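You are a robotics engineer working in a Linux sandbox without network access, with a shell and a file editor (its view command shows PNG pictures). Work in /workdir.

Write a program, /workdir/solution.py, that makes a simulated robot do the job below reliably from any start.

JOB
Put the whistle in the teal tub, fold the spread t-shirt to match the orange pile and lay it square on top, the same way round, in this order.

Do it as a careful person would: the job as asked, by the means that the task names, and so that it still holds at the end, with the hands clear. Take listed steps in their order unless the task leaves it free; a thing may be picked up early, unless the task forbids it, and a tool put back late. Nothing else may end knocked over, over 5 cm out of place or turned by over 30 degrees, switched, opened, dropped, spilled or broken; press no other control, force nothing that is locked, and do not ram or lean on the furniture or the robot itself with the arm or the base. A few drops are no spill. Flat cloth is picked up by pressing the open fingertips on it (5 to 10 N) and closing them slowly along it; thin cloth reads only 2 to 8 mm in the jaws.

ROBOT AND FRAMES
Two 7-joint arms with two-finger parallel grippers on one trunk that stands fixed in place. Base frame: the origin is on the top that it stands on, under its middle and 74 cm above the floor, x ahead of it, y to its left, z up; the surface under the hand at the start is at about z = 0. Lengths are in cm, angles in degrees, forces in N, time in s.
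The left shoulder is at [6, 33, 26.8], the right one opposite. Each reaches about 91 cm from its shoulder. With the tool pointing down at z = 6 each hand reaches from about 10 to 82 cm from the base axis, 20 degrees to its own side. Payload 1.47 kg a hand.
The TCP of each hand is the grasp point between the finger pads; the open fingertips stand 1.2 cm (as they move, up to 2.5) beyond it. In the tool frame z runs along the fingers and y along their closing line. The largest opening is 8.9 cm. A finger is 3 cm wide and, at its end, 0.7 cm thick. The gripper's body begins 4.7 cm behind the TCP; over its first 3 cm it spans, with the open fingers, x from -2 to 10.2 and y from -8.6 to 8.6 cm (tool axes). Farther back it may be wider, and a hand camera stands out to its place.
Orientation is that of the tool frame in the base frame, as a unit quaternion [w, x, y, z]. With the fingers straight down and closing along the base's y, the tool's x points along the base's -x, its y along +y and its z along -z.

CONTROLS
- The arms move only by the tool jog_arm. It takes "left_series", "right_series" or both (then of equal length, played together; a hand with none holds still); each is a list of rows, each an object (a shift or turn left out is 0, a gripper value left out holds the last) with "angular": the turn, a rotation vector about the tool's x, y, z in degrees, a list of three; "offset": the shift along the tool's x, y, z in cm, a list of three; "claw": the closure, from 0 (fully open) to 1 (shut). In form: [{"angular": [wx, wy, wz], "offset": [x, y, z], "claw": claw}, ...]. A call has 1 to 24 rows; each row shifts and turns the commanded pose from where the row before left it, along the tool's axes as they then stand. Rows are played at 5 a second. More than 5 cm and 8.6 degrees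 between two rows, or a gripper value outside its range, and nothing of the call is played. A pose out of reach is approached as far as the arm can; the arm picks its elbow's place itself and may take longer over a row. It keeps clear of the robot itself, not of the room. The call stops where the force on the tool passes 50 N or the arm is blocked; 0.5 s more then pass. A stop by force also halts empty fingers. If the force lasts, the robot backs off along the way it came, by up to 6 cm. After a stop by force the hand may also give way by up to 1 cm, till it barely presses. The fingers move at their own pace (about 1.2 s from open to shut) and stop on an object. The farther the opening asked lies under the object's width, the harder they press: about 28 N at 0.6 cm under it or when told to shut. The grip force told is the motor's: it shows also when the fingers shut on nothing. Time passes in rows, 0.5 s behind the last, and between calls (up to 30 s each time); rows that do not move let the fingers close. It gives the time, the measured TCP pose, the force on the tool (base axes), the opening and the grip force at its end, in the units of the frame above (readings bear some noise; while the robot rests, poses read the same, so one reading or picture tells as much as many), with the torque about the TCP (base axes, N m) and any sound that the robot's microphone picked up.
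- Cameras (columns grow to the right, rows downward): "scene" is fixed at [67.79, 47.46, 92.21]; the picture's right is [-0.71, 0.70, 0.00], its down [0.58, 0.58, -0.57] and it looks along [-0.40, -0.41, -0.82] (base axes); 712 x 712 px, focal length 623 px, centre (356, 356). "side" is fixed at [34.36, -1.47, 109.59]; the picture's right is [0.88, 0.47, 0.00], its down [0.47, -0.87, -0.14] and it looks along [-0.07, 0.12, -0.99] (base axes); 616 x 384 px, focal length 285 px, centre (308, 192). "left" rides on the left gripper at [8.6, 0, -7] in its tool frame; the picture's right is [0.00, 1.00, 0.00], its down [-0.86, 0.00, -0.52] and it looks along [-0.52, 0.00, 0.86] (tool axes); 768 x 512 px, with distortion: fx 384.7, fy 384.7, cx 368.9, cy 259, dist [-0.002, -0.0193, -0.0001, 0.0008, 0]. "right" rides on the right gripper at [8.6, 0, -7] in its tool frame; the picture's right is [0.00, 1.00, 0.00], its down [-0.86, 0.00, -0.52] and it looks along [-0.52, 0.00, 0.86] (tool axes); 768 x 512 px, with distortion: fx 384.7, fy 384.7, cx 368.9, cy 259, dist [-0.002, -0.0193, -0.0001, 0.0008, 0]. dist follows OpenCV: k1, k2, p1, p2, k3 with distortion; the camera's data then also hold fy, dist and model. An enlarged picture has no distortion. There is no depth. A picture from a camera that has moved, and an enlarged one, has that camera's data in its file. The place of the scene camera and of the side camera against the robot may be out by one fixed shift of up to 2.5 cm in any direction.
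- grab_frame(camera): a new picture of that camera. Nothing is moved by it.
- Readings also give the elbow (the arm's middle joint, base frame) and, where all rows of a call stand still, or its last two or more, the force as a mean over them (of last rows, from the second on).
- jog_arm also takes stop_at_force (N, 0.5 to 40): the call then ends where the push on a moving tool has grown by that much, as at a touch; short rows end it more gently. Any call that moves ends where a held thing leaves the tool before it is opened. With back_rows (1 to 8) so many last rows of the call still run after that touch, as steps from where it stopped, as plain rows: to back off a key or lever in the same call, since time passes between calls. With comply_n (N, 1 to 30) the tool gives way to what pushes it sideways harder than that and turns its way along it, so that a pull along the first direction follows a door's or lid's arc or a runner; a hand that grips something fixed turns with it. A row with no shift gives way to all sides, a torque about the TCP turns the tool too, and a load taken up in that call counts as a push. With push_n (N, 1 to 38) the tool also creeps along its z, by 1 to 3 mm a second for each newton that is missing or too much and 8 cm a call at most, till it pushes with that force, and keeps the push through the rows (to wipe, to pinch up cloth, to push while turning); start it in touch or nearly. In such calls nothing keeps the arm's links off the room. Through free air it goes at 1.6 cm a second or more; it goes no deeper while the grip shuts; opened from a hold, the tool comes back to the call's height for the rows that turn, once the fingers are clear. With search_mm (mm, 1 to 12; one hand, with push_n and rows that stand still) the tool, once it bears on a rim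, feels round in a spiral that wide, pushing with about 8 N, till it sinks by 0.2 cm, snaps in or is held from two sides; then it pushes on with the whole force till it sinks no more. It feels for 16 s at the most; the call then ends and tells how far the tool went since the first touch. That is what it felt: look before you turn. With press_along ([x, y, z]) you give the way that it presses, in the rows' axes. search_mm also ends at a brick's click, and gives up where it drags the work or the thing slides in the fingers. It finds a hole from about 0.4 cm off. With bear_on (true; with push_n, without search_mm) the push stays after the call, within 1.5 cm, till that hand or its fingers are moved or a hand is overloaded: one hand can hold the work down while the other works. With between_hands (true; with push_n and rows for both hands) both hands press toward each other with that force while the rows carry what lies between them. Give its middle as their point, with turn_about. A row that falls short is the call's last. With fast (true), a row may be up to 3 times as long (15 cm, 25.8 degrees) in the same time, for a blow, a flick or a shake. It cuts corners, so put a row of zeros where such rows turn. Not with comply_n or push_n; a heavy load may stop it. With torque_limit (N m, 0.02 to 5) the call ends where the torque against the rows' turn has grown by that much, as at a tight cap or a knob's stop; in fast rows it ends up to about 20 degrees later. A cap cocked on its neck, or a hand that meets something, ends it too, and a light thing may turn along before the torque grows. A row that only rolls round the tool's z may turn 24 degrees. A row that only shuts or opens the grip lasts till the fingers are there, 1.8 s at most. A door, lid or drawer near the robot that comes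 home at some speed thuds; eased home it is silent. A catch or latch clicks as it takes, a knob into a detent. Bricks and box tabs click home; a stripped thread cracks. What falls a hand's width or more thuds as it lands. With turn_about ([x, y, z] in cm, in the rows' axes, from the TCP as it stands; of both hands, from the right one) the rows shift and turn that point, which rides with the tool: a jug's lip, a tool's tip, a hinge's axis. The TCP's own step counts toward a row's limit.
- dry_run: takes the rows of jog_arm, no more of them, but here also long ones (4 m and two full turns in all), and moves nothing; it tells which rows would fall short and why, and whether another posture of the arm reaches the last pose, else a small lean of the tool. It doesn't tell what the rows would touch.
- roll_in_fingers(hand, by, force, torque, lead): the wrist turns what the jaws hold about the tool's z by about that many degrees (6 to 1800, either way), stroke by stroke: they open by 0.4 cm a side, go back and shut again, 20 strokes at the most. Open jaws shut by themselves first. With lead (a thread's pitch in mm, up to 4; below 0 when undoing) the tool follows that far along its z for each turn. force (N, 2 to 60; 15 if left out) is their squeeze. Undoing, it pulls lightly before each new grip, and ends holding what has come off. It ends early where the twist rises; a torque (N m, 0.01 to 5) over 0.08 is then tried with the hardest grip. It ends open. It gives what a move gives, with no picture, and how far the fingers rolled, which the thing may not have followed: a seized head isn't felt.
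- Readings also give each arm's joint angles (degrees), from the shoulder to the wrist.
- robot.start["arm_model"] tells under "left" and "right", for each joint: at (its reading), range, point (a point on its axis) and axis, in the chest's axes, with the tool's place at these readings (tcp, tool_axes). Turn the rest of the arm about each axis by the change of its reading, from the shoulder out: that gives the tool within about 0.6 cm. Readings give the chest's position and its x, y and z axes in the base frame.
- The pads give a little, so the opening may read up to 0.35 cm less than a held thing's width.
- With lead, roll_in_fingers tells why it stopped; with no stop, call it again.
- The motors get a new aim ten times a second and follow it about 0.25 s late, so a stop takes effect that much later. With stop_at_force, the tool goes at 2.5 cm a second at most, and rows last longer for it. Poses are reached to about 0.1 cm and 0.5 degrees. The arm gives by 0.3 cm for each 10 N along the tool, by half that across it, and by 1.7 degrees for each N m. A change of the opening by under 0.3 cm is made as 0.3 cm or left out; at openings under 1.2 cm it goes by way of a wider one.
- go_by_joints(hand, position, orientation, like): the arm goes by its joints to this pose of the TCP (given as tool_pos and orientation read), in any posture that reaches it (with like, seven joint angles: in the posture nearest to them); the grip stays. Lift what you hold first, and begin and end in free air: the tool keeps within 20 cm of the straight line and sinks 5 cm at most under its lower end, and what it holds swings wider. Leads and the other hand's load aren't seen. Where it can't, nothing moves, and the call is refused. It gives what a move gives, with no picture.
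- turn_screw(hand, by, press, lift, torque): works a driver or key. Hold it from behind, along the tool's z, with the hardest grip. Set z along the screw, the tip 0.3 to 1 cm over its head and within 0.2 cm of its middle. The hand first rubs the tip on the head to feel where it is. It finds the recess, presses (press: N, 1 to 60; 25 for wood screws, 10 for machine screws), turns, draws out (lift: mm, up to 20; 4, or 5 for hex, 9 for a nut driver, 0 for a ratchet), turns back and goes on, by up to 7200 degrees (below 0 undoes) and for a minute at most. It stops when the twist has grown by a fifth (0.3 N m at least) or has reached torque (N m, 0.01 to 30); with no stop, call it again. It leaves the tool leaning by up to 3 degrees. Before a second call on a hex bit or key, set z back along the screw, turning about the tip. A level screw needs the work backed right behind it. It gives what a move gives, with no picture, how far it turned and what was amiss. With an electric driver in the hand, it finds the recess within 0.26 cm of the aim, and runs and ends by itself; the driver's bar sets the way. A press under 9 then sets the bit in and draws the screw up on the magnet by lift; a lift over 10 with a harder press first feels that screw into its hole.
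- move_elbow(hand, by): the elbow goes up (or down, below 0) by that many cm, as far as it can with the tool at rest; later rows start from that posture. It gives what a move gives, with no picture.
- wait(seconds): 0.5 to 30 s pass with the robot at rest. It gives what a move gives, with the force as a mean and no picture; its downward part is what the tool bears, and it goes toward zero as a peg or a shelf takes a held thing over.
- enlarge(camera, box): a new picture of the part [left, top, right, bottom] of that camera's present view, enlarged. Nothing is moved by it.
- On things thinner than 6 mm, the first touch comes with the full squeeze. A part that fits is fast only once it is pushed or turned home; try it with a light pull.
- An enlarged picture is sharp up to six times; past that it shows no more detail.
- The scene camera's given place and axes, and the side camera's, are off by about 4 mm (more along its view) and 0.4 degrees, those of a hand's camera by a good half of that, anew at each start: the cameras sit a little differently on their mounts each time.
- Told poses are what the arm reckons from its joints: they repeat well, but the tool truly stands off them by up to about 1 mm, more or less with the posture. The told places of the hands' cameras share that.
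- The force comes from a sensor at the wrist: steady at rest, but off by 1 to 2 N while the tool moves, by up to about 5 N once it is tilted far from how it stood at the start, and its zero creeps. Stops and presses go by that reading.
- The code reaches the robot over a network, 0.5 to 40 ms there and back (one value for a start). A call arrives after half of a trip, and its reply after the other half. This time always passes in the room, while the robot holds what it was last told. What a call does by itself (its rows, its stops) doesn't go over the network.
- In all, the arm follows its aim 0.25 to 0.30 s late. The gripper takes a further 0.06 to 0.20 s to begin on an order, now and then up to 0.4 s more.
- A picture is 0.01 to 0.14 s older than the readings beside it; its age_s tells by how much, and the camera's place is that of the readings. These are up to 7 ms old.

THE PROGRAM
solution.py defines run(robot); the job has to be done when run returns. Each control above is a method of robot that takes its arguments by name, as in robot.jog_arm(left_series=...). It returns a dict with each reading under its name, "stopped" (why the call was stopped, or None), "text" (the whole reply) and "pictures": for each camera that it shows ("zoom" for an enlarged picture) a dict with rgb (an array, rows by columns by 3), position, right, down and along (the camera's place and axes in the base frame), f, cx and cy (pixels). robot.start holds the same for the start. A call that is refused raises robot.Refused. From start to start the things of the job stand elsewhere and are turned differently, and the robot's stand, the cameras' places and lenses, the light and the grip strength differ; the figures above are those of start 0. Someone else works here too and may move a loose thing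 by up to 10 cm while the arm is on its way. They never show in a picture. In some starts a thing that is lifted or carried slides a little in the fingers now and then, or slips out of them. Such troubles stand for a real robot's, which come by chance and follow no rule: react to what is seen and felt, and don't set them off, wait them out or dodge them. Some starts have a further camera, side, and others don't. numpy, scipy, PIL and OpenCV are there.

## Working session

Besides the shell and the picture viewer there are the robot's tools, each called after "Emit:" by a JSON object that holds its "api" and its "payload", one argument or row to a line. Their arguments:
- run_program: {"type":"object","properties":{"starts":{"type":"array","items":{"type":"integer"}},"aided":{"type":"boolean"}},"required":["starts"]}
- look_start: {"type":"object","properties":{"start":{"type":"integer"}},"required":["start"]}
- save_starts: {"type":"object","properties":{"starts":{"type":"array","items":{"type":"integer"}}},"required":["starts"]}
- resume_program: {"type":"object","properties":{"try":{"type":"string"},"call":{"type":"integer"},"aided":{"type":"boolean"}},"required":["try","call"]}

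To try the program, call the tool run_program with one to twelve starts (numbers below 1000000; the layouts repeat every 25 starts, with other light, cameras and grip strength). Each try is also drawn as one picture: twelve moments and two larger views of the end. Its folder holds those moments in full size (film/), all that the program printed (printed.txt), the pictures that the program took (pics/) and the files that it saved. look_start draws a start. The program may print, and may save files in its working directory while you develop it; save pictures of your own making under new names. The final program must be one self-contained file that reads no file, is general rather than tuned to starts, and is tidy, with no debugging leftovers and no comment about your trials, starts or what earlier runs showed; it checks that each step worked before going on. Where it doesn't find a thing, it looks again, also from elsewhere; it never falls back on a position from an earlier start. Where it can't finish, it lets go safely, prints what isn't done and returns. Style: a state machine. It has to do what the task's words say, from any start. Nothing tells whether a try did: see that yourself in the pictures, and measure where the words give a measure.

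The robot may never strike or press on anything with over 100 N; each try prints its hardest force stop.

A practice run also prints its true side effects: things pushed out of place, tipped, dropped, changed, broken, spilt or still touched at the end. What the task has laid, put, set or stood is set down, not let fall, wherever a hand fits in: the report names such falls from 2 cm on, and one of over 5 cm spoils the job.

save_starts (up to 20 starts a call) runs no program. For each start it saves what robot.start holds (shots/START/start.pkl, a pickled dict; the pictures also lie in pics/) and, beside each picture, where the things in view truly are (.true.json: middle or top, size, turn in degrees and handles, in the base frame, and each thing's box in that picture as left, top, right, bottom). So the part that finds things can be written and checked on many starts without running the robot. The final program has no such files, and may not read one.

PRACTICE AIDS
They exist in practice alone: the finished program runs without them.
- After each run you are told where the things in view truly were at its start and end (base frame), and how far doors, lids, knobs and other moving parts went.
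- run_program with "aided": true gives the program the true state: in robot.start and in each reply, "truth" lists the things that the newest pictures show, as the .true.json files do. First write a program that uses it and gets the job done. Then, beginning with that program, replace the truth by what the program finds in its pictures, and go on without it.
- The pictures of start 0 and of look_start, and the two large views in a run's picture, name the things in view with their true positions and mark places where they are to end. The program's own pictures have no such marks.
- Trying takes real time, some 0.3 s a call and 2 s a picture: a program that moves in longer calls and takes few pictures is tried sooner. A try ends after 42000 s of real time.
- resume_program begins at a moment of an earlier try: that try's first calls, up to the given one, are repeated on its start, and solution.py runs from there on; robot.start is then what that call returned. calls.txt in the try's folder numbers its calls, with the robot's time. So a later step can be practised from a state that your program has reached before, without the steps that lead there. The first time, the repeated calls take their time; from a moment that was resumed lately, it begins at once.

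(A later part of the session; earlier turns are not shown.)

Emit:
{"api": "run_program", "payload": {
  "starts": [606,1031,1056,1002,1016,1019,1022,1023,1024,1001,1037,1038]
}}

```text
start 606: the program ran to its end; ended at 91 s after 68 calls; force stops 0; side effects: none; picture: runs/019_start606/film.png
truly, at the start (base frame, cm): whistle middle [40.4, -38.8, 0.9], turned -112.0 degrees; teal tub top [18.1, 48.2, 0.4], turned 126.0 degrees; orange t-shirt middle [30.1, -4.0, 0.2], its own corners (two of the hem, then the upper outer ends) [[57.3, -20.3, 0.2], [54.7, 16.0, 0.3], [15.5, 22.5, 0.3], [19.4, -32.2, 0.3]], the middle of its top edge [7.8, -5.5, 0.2], 100% lying open; folded orange t-shirt middle [45.5, 45.3, 3.1], turned 91.0 degrees; folded orange t-shirt middle [44.7, 44.8, 1.0], turned 89.0 degrees
truly, at the end (base frame, cm): whistle middle [17.0, 48.2, 1.3], turned -39.0 degrees; teal tub top [18.1, 48.2, 0.4], turned 126.0 degrees; orange t-shirt middle [30.1, -4.0, 0.2], its own corners (two of the hem, then the upper outer ends) [[57.3, -20.3, 0.2], [54.7, 16.0, 0.3], [15.5, 22.5, 0.3], [19.4, -32.2, 0.3]], the middle of its top edge [7.8, -5.5, 0.2], 100% lying open; teal tub middle [18.1, 48.2, 2.0], turned 126.0 degrees; folded orange t-shirt middle [45.5, 45.3, 3.1], turned 91.0 degrees; folded orange t-shirt middle [44.7, 44.8, 1.0], turned 89.0 degrees

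start 1031: the program ran to its end; ended at 68 s after 49 calls; force stops 0; side effects: none; picture: runs/019_start1031/film.png
truly, at the start (base frame, cm): whistle middle [40.4, -38.8, 0.9], turned -112.0 degrees; teal tub top [18.1, 48.2, 0.4], turned 126.0 degrees; orange t-shirt middle [30.1, -4.0, 0.2], its own corners (two of the hem, then the upper outer ends) [[57.3, -20.4, 0.2], [54.7, 16.0, 0.3], [15.5, 22.5, 0.3], [19.4, -32.2, 0.3]], the middle of its top edge [7.8, -5.5, 0.2], 100% lying open; folded orange t-shirt middle [45.5, 45.3, 3.1], turned 91.0 degrees; folded orange t-shirt middle [44.7, 44.8, 1.0], turned 89.0 degrees; teal tub middle [18.1, 48.2, 2.0], turned 126.0 degrees
truly, at the end (base frame, cm): whistle middle [16.9, 48.1, 1.3], turned -36.0 degrees; teal tub top [18.1, 48.2, 0.4], turned 126.0 degrees; orange t-shirt middle [30.1, -4.0, 0.2], its own corners (two of the hem, then the upper outer ends) [[57.3, -20.4, 0.2], [54.7, 16.0, 0.3], [15.5, 22.5, 0.3], [19.4, -32.2, 0.3]], the middle of its top edge [7.8, -5.5, 0.2], 100% lying open; teal tub middle [18.1, 48.2, 2.0], turned 126.0 degrees; folded orange t-shirt middle [45.5, 45.3, 3.1], turned 91.0 degrees; folded orange t-shirt middle [44.7, 44.8, 1.0], turned 89.0 degrees

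start 1056: the program ran to its end; ended at 67 s after 49 calls; force stops 0; side effects: none; picture: runs/019_start1056/film.png
truly, at the start (base frame, cm): whistle middle [40.4, -38.8, 0.9], turned -112.0 degrees; teal tub top [18.1, 48.2, 0.4], turned 126.0 degrees; orange t-shirt middle [30.1, -4.0, 0.2], its own corners (two of the hem, then the upper outer ends) [[57.3, -20.4, 0.2], [54.7, 16.0, 0.3], [15.5, 22.5, 0.3], [19.4, -32.2, 0.3]], the middle of its top edge [7.8, -5.5, 0.2], 100% lying open; folded orange t-shirt middle [45.5, 45.3, 3.1], turned 91.0 degrees; folded orange t-shirt middle [44.7, 44.8, 1.0], turned 89.0 degrees; teal tub middle [18.1, 48.2, 2.0], turned 126.0 degrees
truly, at the end (base frame, cm): whistle middle [16.5, 48.2, 1.3], turned -43.0 degrees; teal tub top [17.9, 48.1, 0.4], turned 125.0 degrees; orange t-shirt middle [30.1, -4.0, 0.2], its own corners (two of the hem, then the upper outer ends) [[57.3, -20.4, 0.2], [54.7, 16.0, 0.3], [15.5, 22.5, 0.3], [19.4, -32.2, 0.3]], the middle of its top edge [7.8, -5.5, 0.2], 100% lying open; teal tub middle [17.9, 48.1, 2.0], turned 125.0 degrees; folded orange t-shirt middle [45.5, 45.3, 3.1], turned 91.0 degrees; folded orange t-shirt middle [44.7, 44.8, 1.0], turned 89.0 degrees

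start 1002: the program ran to its end; ended at 66 s after 52 calls; force stops 0; side effects: none; picture: runs/019_start1002/film.png
truly, at the start (base frame, cm): whistle middle [22.9, -32.4, 0.9], turned -12.0 degrees; teal tub top [21.4, 35.6, 0.4], turned 76.0 degrees; orange t-shirt middle [34.1, 0.9, 0.2], its own corners (two of the hem, then the upper outer ends) [[61.3, -15.5, 0.2], [58.7, 20.9, 0.3], [19.5, 27.4, 0.3], [23.3, -27.3, 0.3]], the middle of its top edge [11.7, -0.6, 0.2], 100% lying open; folded orange t-shirt middle [45.5, 45.3, 3.1], turned 91.0 degrees; folded orange t-shirt middle [44.7, 44.8, 1.0], turned 89.0 degrees; teal tub middle [21.4, 35.6, 2.0], turned 76.0 degrees
truly, at the end (base frame, cm): whistle middle [20.9, 36.0, 1.3], turned 80.0 degrees; teal tub top [21.4, 35.6, 0.4], turned 76.0 degrees; orange t-shirt middle [34.1, 0.9, 0.2], its own corners (two of the hem, then the upper outer ends) [[61.3, -15.5, 0.2], [58.7, 20.9, 0.3], [19.5, 27.4, 0.3], [23.3, -27.3, 0.3]], the middle of its top edge [11.7, -0.6, 0.2], 100% lying open; teal tub middle [21.4, 35.6, 2.0], turned 76.0 degrees; folded orange t-shirt middle [45.5, 45.3, 3.1], turned 91.0 degrees; folded orange t-shirt middle [44.7, 44.8, 1.0], turned 89.0 degrees

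start 1016: the program ran to its end; ended at 46 s after 34 calls; force stops 0; side effects: none; picture: runs/019_start1016/film.png
truly, at the start (base frame, cm): whistle middle [37.8, 27.3, 0.9], turned -135.0 degrees; teal tub top [39.6, -58.1, 0.4], turned -77.0 degrees; orange t-shirt middle [31.4, -6.7, 0.2], its own corners (two of the hem, then the upper outer ends) [[5.2, 11.1, 0.2], [5.7, -25.3, 0.3], [44.5, -33.9, 0.3], [43.7, 21.0, 0.3]], the middle of its top edge [53.8, -6.3, 0.2], 100% lying open; teal tub middle [39.6, -58.1, 2.0], turned -77.0 degrees; folded orange t-shirt middle [14.5, -55.3, 3.1], turned -89.0 degrees; folded orange t-shirt middle [15.3, -54.8, 1.0], turned -91.0 degrees
truly, at the end (base frame, cm): whistle middle [40.5, -58.3, 1.3], turned 128.0 degrees; teal tub top [39.6, -58.1, 0.4], turned -77.0 degrees; orange t-shirt middle [31.4, -6.7, 0.2], its own corners (two of the hem, then the upper outer ends) [[5.2, 11.1, 0.2], [5.7, -25.3, 0.3], [44.5, -33.9, 0.3], [43.7, 21.0, 0.3]], the middle of its top edge [53.8, -6.3, 0.2], 100% lying open; teal tub middle [39.6, -58.1, 2.0], turned -77.0 degrees; folded orange t-shirt middle [14.5, -55.3, 3.1], turned -89.0 degrees; folded orange t-shirt middle [15.3, -54.8, 1.0], turned -91.0 degrees

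start 1019: the program ran to its end; ended at 66 s after 49 calls; force stops 0; side effects: none; picture: runs/019_start1019/film.png
truly, at the start (base frame, cm): whistle middle [48.3, -39.6, 0.9], turned 171.0 degrees; teal tub top [21.4, 48.5, 0.4], turned 70.0 degrees; orange t-shirt middle [33.4, -0.8, 0.2], its own corners (two of the hem, then the upper outer ends) [[58.9, -19.7, 0.2], [59.8, 16.8, 0.3], [21.4, 27.0, 0.3], [20.0, -27.9, 0.3]], the middle of its top edge [11.0, -0.2, 0.2], 100% lying open; folded orange t-shirt middle [45.5, 45.3, 3.1], turned 91.0 degrees; folded orange t-shirt middle [44.7, 44.8, 1.0], turned 89.0 degrees; teal tub middle [21.4, 48.5, 2.0], turned 70.0 degrees
truly, at the end (base frame, cm): whistle middle [21.3, 48.9, 1.3], turned -111.0 degrees; teal tub top [21.5, 48.6, 0.4], turned 70.0 degrees; orange t-shirt middle [33.4, -0.8, 0.2], its own corners (two of the hem, then the upper outer ends) [[58.9, -19.7, 0.2], [59.8, 16.8, 0.3], [21.4, 27.0, 0.3], [20.0, -27.9, 0.3]], the middle of its top edge [11.0, -0.2, 0.2], 100% lying open; teal tub middle [21.5, 48.6, 2.0], turned 70.0 degrees; folded orange t-shirt middle [45.5, 45.3, 3.1], turned 91.0 degrees; folded orange t-shirt middle [44.7, 44.8, 1.0], turned 89.0 degrees

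start 1022: the program ran to its end; ended at 68 s after 49 calls; force stops 0; side effects: none; picture: runs/019_start1022/film.png
truly, at the start (base frame, cm): whistle middle [21.5, -28.8, 0.9], turned -116.0 degrees; teal tub top [21.0, 49.7, 0.4], turned 104.0 degrees; orange t-shirt middle [33.4, 5.7, 0.2], its own corners (two of the hem, then the upper outer ends) [[60.3, -11.2, 0.2], [58.4, 25.3, 0.3], [19.4, 32.5, 0.3], [22.1, -22.3, 0.3]], the middle of its top edge [11.0, 4.6, 0.2], 100% lying open; folded orange t-shirt middle [45.5, 55.3, 3.1], turned 91.0 degrees; folded orange t-shirt middle [44.7, 54.8, 1.0], turned 89.0 degrees; teal tub middle [21.0, 49.7, 2.0], turned 104.0 degrees
truly, at the end (base frame, cm): whistle middle [20.3, 49.4, 1.3], turned 100.0 degrees; teal tub top [20.8, 49.7, 0.4], turned 105.0 degrees; orange t-shirt middle [33.4, 5.7, 0.2], its own corners (two of the hem, then the upper outer ends) [[60.3, -11.2, 0.2], [58.4, 25.3, 0.3], [19.4, 32.5, 0.3], [22.1, -22.3, 0.3]], the middle of its top edge [11.0, 4.6, 0.2], 100% lying open; teal tub middle [20.8, 49.7, 2.0], turned 105.0 degrees; folded orange t-shirt middle [45.5, 55.3, 3.1], turned 91.0 degrees; folded orange t-shirt middle [44.7, 54.8, 1.0], turned 89.0 degrees

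start 1023: the program ran to its end; ended at 45 s after 34 calls; force stops 0; side effects: none; picture: runs/019_start1023/film.png
truly, at the start (base frame, cm): whistle middle [26.8, -28.4, 0.9], turned -151.0 degrees; teal tub top [18.2, 58.1, 0.4], turned 99.0 degrees; orange t-shirt middle [36.1, 11.1, 0.2], its own corners (two of the hem, then the upper outer ends) [[64.2, -3.8, 0.2], [59.6, 32.4, 0.3], [20.1, 36.7, 0.3], [27.0, -17.7, 0.3]], the middle of its top edge [13.9, 8.3, 0.2], 100% lying open; folded orange t-shirt middle [45.5, 55.3, 3.1], turned 91.0 degrees; folded orange t-shirt middle [44.7, 54.8, 1.0], turned 89.0 degrees; teal tub middle [18.2, 58.1, 2.0], turned 99.0 degrees
truly, at the end (base frame, cm): whistle middle [18.0, 58.6, 1.3], turned -85.0 degrees; teal tub top [18.2, 58.1, 0.4], turned 99.0 degrees; orange t-shirt middle [36.1, 11.1, 0.2], its own corners (two of the hem, then the upper outer ends) [[64.2, -3.8, 0.2], [59.6, 32.4, 0.3], [20.1, 36.7, 0.3], [27.0, -17.7, 0.3]], the middle of its top edge [13.9, 8.3, 0.2], 100% lying open; teal tub middle [18.2, 58.1, 2.0], turned 99.0 degrees; folded orange t-shirt middle [45.5, 55.3, 3.1], turned 91.0 degrees; folded orange t-shirt middle [44.7, 54.8, 1.0], turned 89.0 degrees

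start 1024: the program ran to its end; ended at 74 s after 52 calls; force stops 0; side effects: none; picture: runs/019_start1024/film.png
truly, at the start (base frame, cm): whistle middle [11.9, -18.5, 0.9], turned -73.0 degrees; teal tub top [13.7, 54.1, 0.4], turned 60.0 degrees; orange t-shirt middle [33.6, 9.0, 0.2], its own corners (two of the hem, then the upper outer ends) [[58.7, -10.3, 0.2], [60.3, 26.1, 0.3], [22.1, 37.0, 0.3], [19.7, -17.8, 0.3]], the middle of its top edge [11.2, 10.0, 0.2], 100% lying open; folded orange t-shirt middle [45.5, 55.3, 3.1], turned 91.0 degrees; folded orange t-shirt middle [44.7, 54.8, 1.0], turned 89.0 degrees; teal tub middle [13.7, 54.1, 2.0], turned 60.0 degrees
truly, at the end (base frame, cm): whistle middle [14.2, 54.3, 1.3], turned 75.0 degrees; teal tub top [13.8, 54.2, 0.4], turned 60.0 degrees; orange t-shirt middle [33.6, 9.0, 0.2], its own corners (two of the hem, then the upper outer ends) [[58.7, -10.3, 0.2], [60.3, 26.1, 0.3], [22.1, 37.0, 0.3], [19.7, -17.8, 0.3]], the middle of its top edge [11.2, 10.0, 0.2], 100% lying open; teal tub middle [13.8, 54.2, 2.0], turned 60.0 degrees; folded orange t-shirt middle [45.5, 55.3, 3.1], turned 91.0 degrees; folded orange t-shirt middle [44.7, 54.8, 1.0], turned 89.0 degrees

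start 1001: the program ran to its end; ended at 52 s after 38 calls; force stops 0; side effects: none; picture: runs/019_start1001/film.png
truly, at the start (base frame, cm): whistle middle [28.8, -39.4, 0.9], turned -95.0 degrees; teal tub top [23.4, 35.2, 0.4], turned 95.0 degrees; orange t-shirt middle [36.6, -8.7, 0.2], its own corners (two of the hem, then the upper outer ends) [[63.7, -25.2, 0.2], [61.3, 11.2, 0.3], [22.1, 17.9, 0.3], [25.8, -36.9, 0.3]], the middle of its top edge [14.2, -10.1, 0.2], 100% lying open; folded orange t-shirt middle [45.5, 35.3, 3.1], turned 91.0 degrees; folded orange t-shirt middle [44.7, 34.8, 1.0], turned 89.0 degrees; teal tub middle [23.4, 35.2, 2.0], turned 95.0 degrees
truly, at the end (base frame, cm): whistle middle [22.4, 35.1, 1.3], turned 3.0 degrees; teal tub top [23.4, 35.2, 0.4], turned 95.0 degrees; orange t-shirt middle [36.6, -8.7, 0.2], its own corners (two of the hem, then the upper outer ends) [[63.7, -25.2, 0.2], [61.3, 11.2, 0.3], [22.1, 17.9, 0.3], [25.8, -36.9, 0.3]], the middle of its top edge [14.2, -10.1, 0.2], 100% lying open; teal tub middle [23.4, 35.2, 2.0], turned 95.0 degrees; folded orange t-shirt middle [45.5, 35.3, 3.1], turned 91.0 degrees; folded orange t-shirt middle [44.7, 34.8, 1.0], turned 89.0 degrees

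start 1037: the program ran to its end; ended at 70 s after 50 calls; force stops 0; side effects: none; picture: runs/019_start1037/film.png
truly, at the start (base frame, cm): whistle middle [19.2, -30.1, 0.9], turned -56.0 degrees; teal tub top [19.5, 38.6, 0.4], turned 107.0 degrees; orange t-shirt middle [36.8, 1.6, 0.2], its own corners (two of the hem, then the upper outer ends) [[63.7, -15.3, 0.2], [61.8, 21.2, 0.3], [22.8, 28.4, 0.3], [25.5, -26.4, 0.3]], the middle of its top edge [14.4, 0.5, 0.2], 100% lying open; folded orange t-shirt middle [45.5, 45.3, 3.1], turned 91.0 degrees; folded orange t-shirt middle [44.7, 44.8, 1.0], turned 89.0 degrees; teal tub middle [19.5, 38.6, 2.0], turned 107.0 degrees
truly, at the end (base frame, cm): whistle middle [17.9, 38.5, 1.3], turned 108.0 degrees; teal tub top [19.1, 38.5, 0.4], turned 107.0 degrees; orange t-shirt middle [36.8, 1.6, 0.2], its own corners (two of the hem, then the upper outer ends) [[63.7, -15.3, 0.2], [61.8, 21.2, 0.3], [22.8, 28.4, 0.3], [25.5, -26.4, 0.3]], the middle of its top edge [14.4, 0.5, 0.2], 100% lying open; teal tub middle [19.1, 38.5, 2.0], turned 107.0 degrees; folded orange t-shirt middle [45.5, 45.3, 3.1], turned 91.0 degrees; folded orange t-shirt middle [44.7, 44.8, 1.0], turned 89.0 degrees

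start 1038: the program ran to its end; ended at 63 s after 49 calls; force stops 0; side effects: none; picture: runs/019_start1038/film.png
truly, at the start (base frame, cm): whistle middle [36.5, -38.6, 0.9], turned -19.0 degrees; teal tub top [22.0, 32.2, 0.4], turned 85.0 degrees; orange t-shirt middle [35.4, -7.3, 0.2], its own corners (two of the hem, then the upper outer ends) [[61.9, -24.8, 0.2], [60.8, 11.7, 0.3], [21.9, 19.7, 0.3], [23.5, -35.1, 0.3]], the middle of its top edge [13.0, -8.0, 0.2], 100% lying open; folded orange t-shirt middle [45.5, 35.3, 3.1], turned 91.0 degrees; folded orange t-shirt middle [44.7, 34.8, 1.0], turned 89.0 degrees; teal tub middle [22.0, 32.2, 2.0], turned 85.0 degrees
truly, at the end (base frame, cm): whistle middle [20.3, 32.3, 1.3], turned -79.0 degrees; teal tub top [21.7, 32.2, 0.4], turned 84.0 degrees; orange t-shirt middle [35.4, -7.3, 0.2], its own corners (two of the hem, then the upper outer ends) [[61.9, -24.8, 0.2], [60.8, 11.7, 0.3], [21.9, 19.7, 0.3], [23.5, -35.1, 0.3]], the middle of its top edge [13.0, -8.0, 0.2], 100% lying open; teal tub middle [21.7, 32.2, 2.0], turned 84.0 degrees; folded orange t-shirt middle [45.5, 35.3, 3.1], turned 91.0 degrees; folded orange t-shirt middle [44.7, 34.8, 1.0], turned 89.0 degrees
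```

```bash
cd /workdir; cut -c1-150 runs/019_start606/log.txt | grep -v aimed | sed 's/ l \[.*//' | tr '\n' ';' | cut -c1-1800; echo; python3 tools/judge.py 017 602 604 609 611 612 614 617 618 619 621 624; python3 - <<'E'
import cv2,numpy as np
im=cv2.imread('/workdir/view/j.png'); h=im.shape[0]//2
cv2.imwrite('/workdir/view/j.png',np.vstack([im[:264],im[h:h+264]]))
E
```

```text
[0] SURVEY t=0.0 real=0;[9] FIND_WHISTLE t=14.2 real=58;sighted [([39.8, -39.9], 55, 0.51)];sighted [([39.8, -39.9], 55, 0.51), ([23.7, 67.2], -171, 0.21), ([39.7, -39.9], 55, 0.42)];[16] PICK_WHISTLE t=21.9 real=115;close right (0, 0) [40.14, -39.61, 0.0] 55.52 False;[24] grasp t=32.3 real=168 r [40.3,-39.4,3.0] F[-0.2,0.2,0.4] w0.0 J[-5,2,-6,154,1,23,-67];[26] FIND_WHISTLE t=34.8 real=179;sighted [([45.0, -41.5], 50, 0.51)];sighted [([45.0, -41.5], 50, 0.51), ([23.9, 67.2], -169, 0.17), ([45.0, -41.5], 50, 0.43)];[35] PICK_WHISTLE t=45.2 real=247;close right (0, 0) [45.28, -41.31, 0.0] 50.24 False;[43] grasp t=55.1 real=298 r [45.4,-41.1,3.0] F[-0.4,0.1,0.0] w2.16 J[-11,10,-1,143,1,26,-62];[44] PASS_WHISTLE t=56.3 real=306;!! stopped in row 13 (right hand): the force on the tool changed by as much as was asked; the commanded pose now lies on the row's line, as far along ;!! miss 0.79;[47] down t=64.3 real=347 r [31.8,20.4,3.0] F[-0.4,0.1,0.6] w2.16 J[64,38,1,97,-1,44,91];[50] PICK_WHISTLE t=66.6 real=357;close left (0, 0) [30.94, 20.65, 0.0] -28.56 False;[58] grasp t=78.3 real=400;[59] PUT_IN_TUB t=79.5 real=406;tub [18.09, 48.32, 0.0] 125.31 11.45 7.56;!! stopped in row 13 (left hand): the force on the tool changed by as much as was asked; the commanded pose now lies on the row's line, as far along a;[64] down t=87.6 real=439;[66] CHECK_TUB t=90.3 real=447;black in tub 6.78;[68] MEASURE_SHIRT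 t=91.1 real=451;
```

View /workdir/view/j.png

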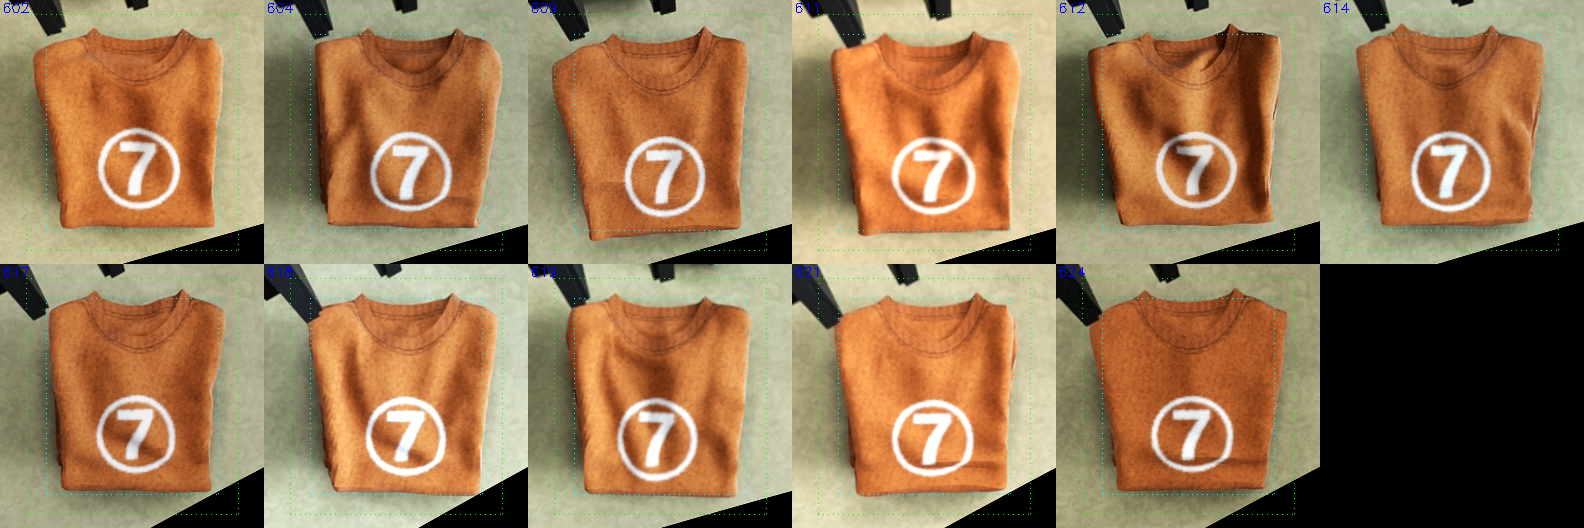

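```bash
cd /workdir && ls runs/015_start501 | tr '\n' ' '; cat tools/hang.py | head -30; cat tools/tab.py | head -30
```

```text
calls.txt film film.png follow.jpg job_030_MEASURE_SHIRT.pkl job_045_MEASURE_SHIRT.pkl job_061_MEASURE_SHIRT.pkl job_066_PINCH_STRIP.pkl job_079_CARRY_STRIP.pkl job_082_LAY_ON_PILE.pkl job_091_CHECK_STACK.pkl log.txt pics pile.pkl plan_005.jpg plan_035.jpg plan_050.jpg plan_066.jpg printed.txt s_078_pinch_scene.jpg s_078_pinch_scene.pkl s_081_over_scene.jpg s_081_over_scene.pkl s_084_laid_scene.jpg s_084_laid_scene.pkl s_098_top_left.jpg s_098_top_left.pkl s_100_a_left.jpg s_100_a_left.pkl s_102_b_left.jpg s_102_b_left.pkl solution.py """hang.py RUN tag starts : crop of scene shot about the pile"""
import sys,glob,pickle,cv2,numpy as np
sys.path.insert(0,'/workdir/tools')
from cam import loadj,project
run,tag=sys.argv[1:3]; T=[]
for s in sys.argv[3:]:
    d=f'/workdir/runs/{run}_start{s}'; P=pickle.load(open(d+'/pile.pkl','rb'))
    p=loadj(sorted(glob.glob(d+f'/s_*_{tag}_scene.jpg'))[-1])
    a,b=project(p,np.array(P['origin'])+[-4,0,17]); a,b=int(a),int(b)
    im=cv2.copyMakeBorder(p['rgb'],200,200,200,200,0)[b+100:b+300,a+100:a+300,::-1]
    im=cv2.resize(im,(320,320),interpolation=cv2.INTER_CUBIC); cv2.putText(im,s,(2,14),0,.5,(0,255,255),1); T.append(im)
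while len(T)%5: T.append(T[0]*0)
cv2.imwrite('/workdir/view/h.png',np.vstack([np.hstack(T[i:i+5]) for i in range(0,len(T),5)]))
import sys,glob,re,numpy as np
for d in sum([sorted(glob.glob(f'/workdir/runs/{r}_*start*')) for r in sys.argv[1:]],[]):
    try: L=open(d+'/log.txt').read().split('\n')
    except: continue
    f=[l for l in L if l.startswith('folded')]; st=[l for l in L if l.startswith('stack')]; sp=[l for l in L if 'strip pinch' in l]; la=[l for l in L if l.startswith('laying')]
    if not st: continue
    a,b=eval(f[-1][f[-1].index('[['):]); n=min(len(a),len(b)); w=np.abs(a[:n])+np.abs(b[:n])
    s=[float(x) for x in st[-1].split()[1:]]
    print(d[-12:], 'first','+' if a[0]>0 else '-', 'w',w[[0,n//2,-1]].round(1), 'jaws',re.findall(r' w([\d.]+)',sp[-1]), 'short',la[-1].split()[1], 'len',round(s[1]+s[2],1),'in',-s[3],'out',s[4],'sum',round(s[4]-s[3],1), [l for l in L if l.startswith('layout')])
```

```bash
cd /workdir && python3 tools/hang.py 015 over 501 510 505 522 507 && cp view/h.png view/h1.png && python3 tools/hang.py 015 laid 501 510 505 522 507 && python3 - <<'E'
import cv2,numpy as np,glob
r=[cv2.imread('/workdir/view/h1.png'),cv2.imread('/workdir/view/h.png')]
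T=[]
for s in (501,510,505,522,507):
    f=sorted(glob.glob(f'/workdir/runs/015_start{s}/plan_*.jpg'))[-1]; im=cv2.imread(f)
    T.append(cv2.resize(im[15:335,230:550],(320,320)))
cv2.imwrite('/workdir/view/a.png',np.vstack([np.hstack(T)]+r))
E
python3 tools/tab.py 014 015 | cut -c1-130
```

```text
014_start401 first + w [18.3 19.2 19.5] jaws ['0.75', '0.73'] short 0.0 len 1.4 in 1.67 out -0.35 sum 1.3 ["layout 1 {'LANDING_DRA
014_start406 first + w [19.4 19.3 19.4] jaws ['0.72', '0.65'] short 0.0 len 1.4 in 2.31 out -0.18 sum 2.1 ["layout 6 {'LANDING_DRA
014_start409 first - w [19.1 18.8 18.7] jaws ['0.77', '0.65'] short 0.0 len 1.6 in 0.3 out 0.19 sum 0.5 ["layout 9 {'LANDING_DRAG'
014_start412 first - w [18.3 18.5 18.7] jaws ['0.85', '0.67'] short 0.0 len 1.9 in -0.61 out 1.5 sum 0.9 ["layout 12 {'LANDING_DRA
014_start413 first + w [17.9 18.9 18.7] jaws ['0.76', '0.64'] short 0.0 len 1.8 in 1.16 out -0.14 sum 1.0 ["layout 13 {'LANDING_DR
014_start414 first + w [19.1 19.1 19.3] jaws ['0.71', '0.65'] short 6.0 len 1.4 in 1.4 out -0.03 sum 1.4 ["layout 14 {'LEAST_SHORT
014_start416 first - w [18.8 18.7 20.1] jaws ['0.63', '0.67'] short 18.25 len 2.5 in 1.9 out -1.22 sum 0.7 ['layout 16 {}']
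014_start418 first - w [18.4 19.  19.1] jaws ['0.72', '0.64'] short 7.5 len 1.5 in 1.53 out 0.11 sum 1.6 ["layout 18 {'LEAST_SHORT
014_start419 first + w [17.7 18.6 18.7] jaws ['0.7', '0.62'] short 6.0 len 1.6 in 1.95 out 0.16 sum 2.1 ["layout 19 {'LEAST_SHORT'
014_start421 first - w [18.4 18.8 18.8] jaws ['0.72', '0.64'] short 7.75 len 1.1 in 1.13 out 1.55 sum 2.7 ["layout 21 {'LEAST_SHOR
014_start423 first - w [18.  18.5 18.9] jaws ['0.75', '0.68'] short 7.5 len 1.9 in 1.45 out 0.27 sum 1.7 ["layout 23 {'LANDING_DRA
014_start424 first - w [18.6 18.9 19.5] jaws ['0.73', '0.55'] short 7.75 len 1.4 in 0.84 out 0.13 sum 1.0 ["layout 24 {'LEAST_SHOR
015_start500 first - w [17.9 18.4 19. ] jaws ['0.75', '0.6'] short 6.0 len 1.5 in 1.49 out 0.03 sum 1.5 []
015_start501 first + w [18.3 18.9 19. ] jaws ['0.72', '0.47'] short 6.0 len 1.3 in 2.61 out 0.42 sum 3.0 []
015_start503 first + w [18.4 18.6 18.8] jaws ['0.72', '0.64'] short 6.0 len 1.4 in 1.29 out -0.47 sum 0.8 []
015_start505 first - w [19.  19.4 19.7] jaws ['0.72', '0.69'] short 6.0 len 1.6 in 1.09 out 0.93 sum 2.0 []
015_start507 first - w [18.4 19.4 20.3] jaws ['0.68', '0.65'] short 7.5 len 2.1 in 1.65 out -0.01 sum 1.6 []
015_start508 first + w [19.2 19.4 19.6] jaws ['0.79', '0.68'] short 6.0 len 0.8 in 1.53 out -0.85 sum 0.7 []
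015_start510 first + w [17.9 18.3 18.5] jaws ['0.64', '0.44'] short 6.0 len 1.2 in 1.77 out 0.65 sum 2.4 []
015_start513 first + w [19.5 17.3 18.9] jaws ['0.68', '0.65'] short 6.0 len 0.6 in 1.83 out -1.02 sum 0.8 []
015_start515 first + w [18.8 19.1 19.1] jaws ['0.76', '0.68'] short 6.0 len 1.2 in 1.71 out -0.34 sum 1.4 []
015_start516 first - w [18.1 18.6 19.5] jaws ['0.67', '0.71'] short 17.75 len 1.7 in 0.05 out 1.18 sum 1.2 []
015_start520 first - w [17.6 19.2 19.7] jaws ['0.73', '0.73'] short 6.0 len 2.6 in 1.93 out 0.17 sum 2.1 []
015_start522 first - w [18.3 19.2 20.2] jaws ['0.77', '0.65'] short 7.5 len 2.2 in 1.56 out -0.45 sum 1.1 []
```

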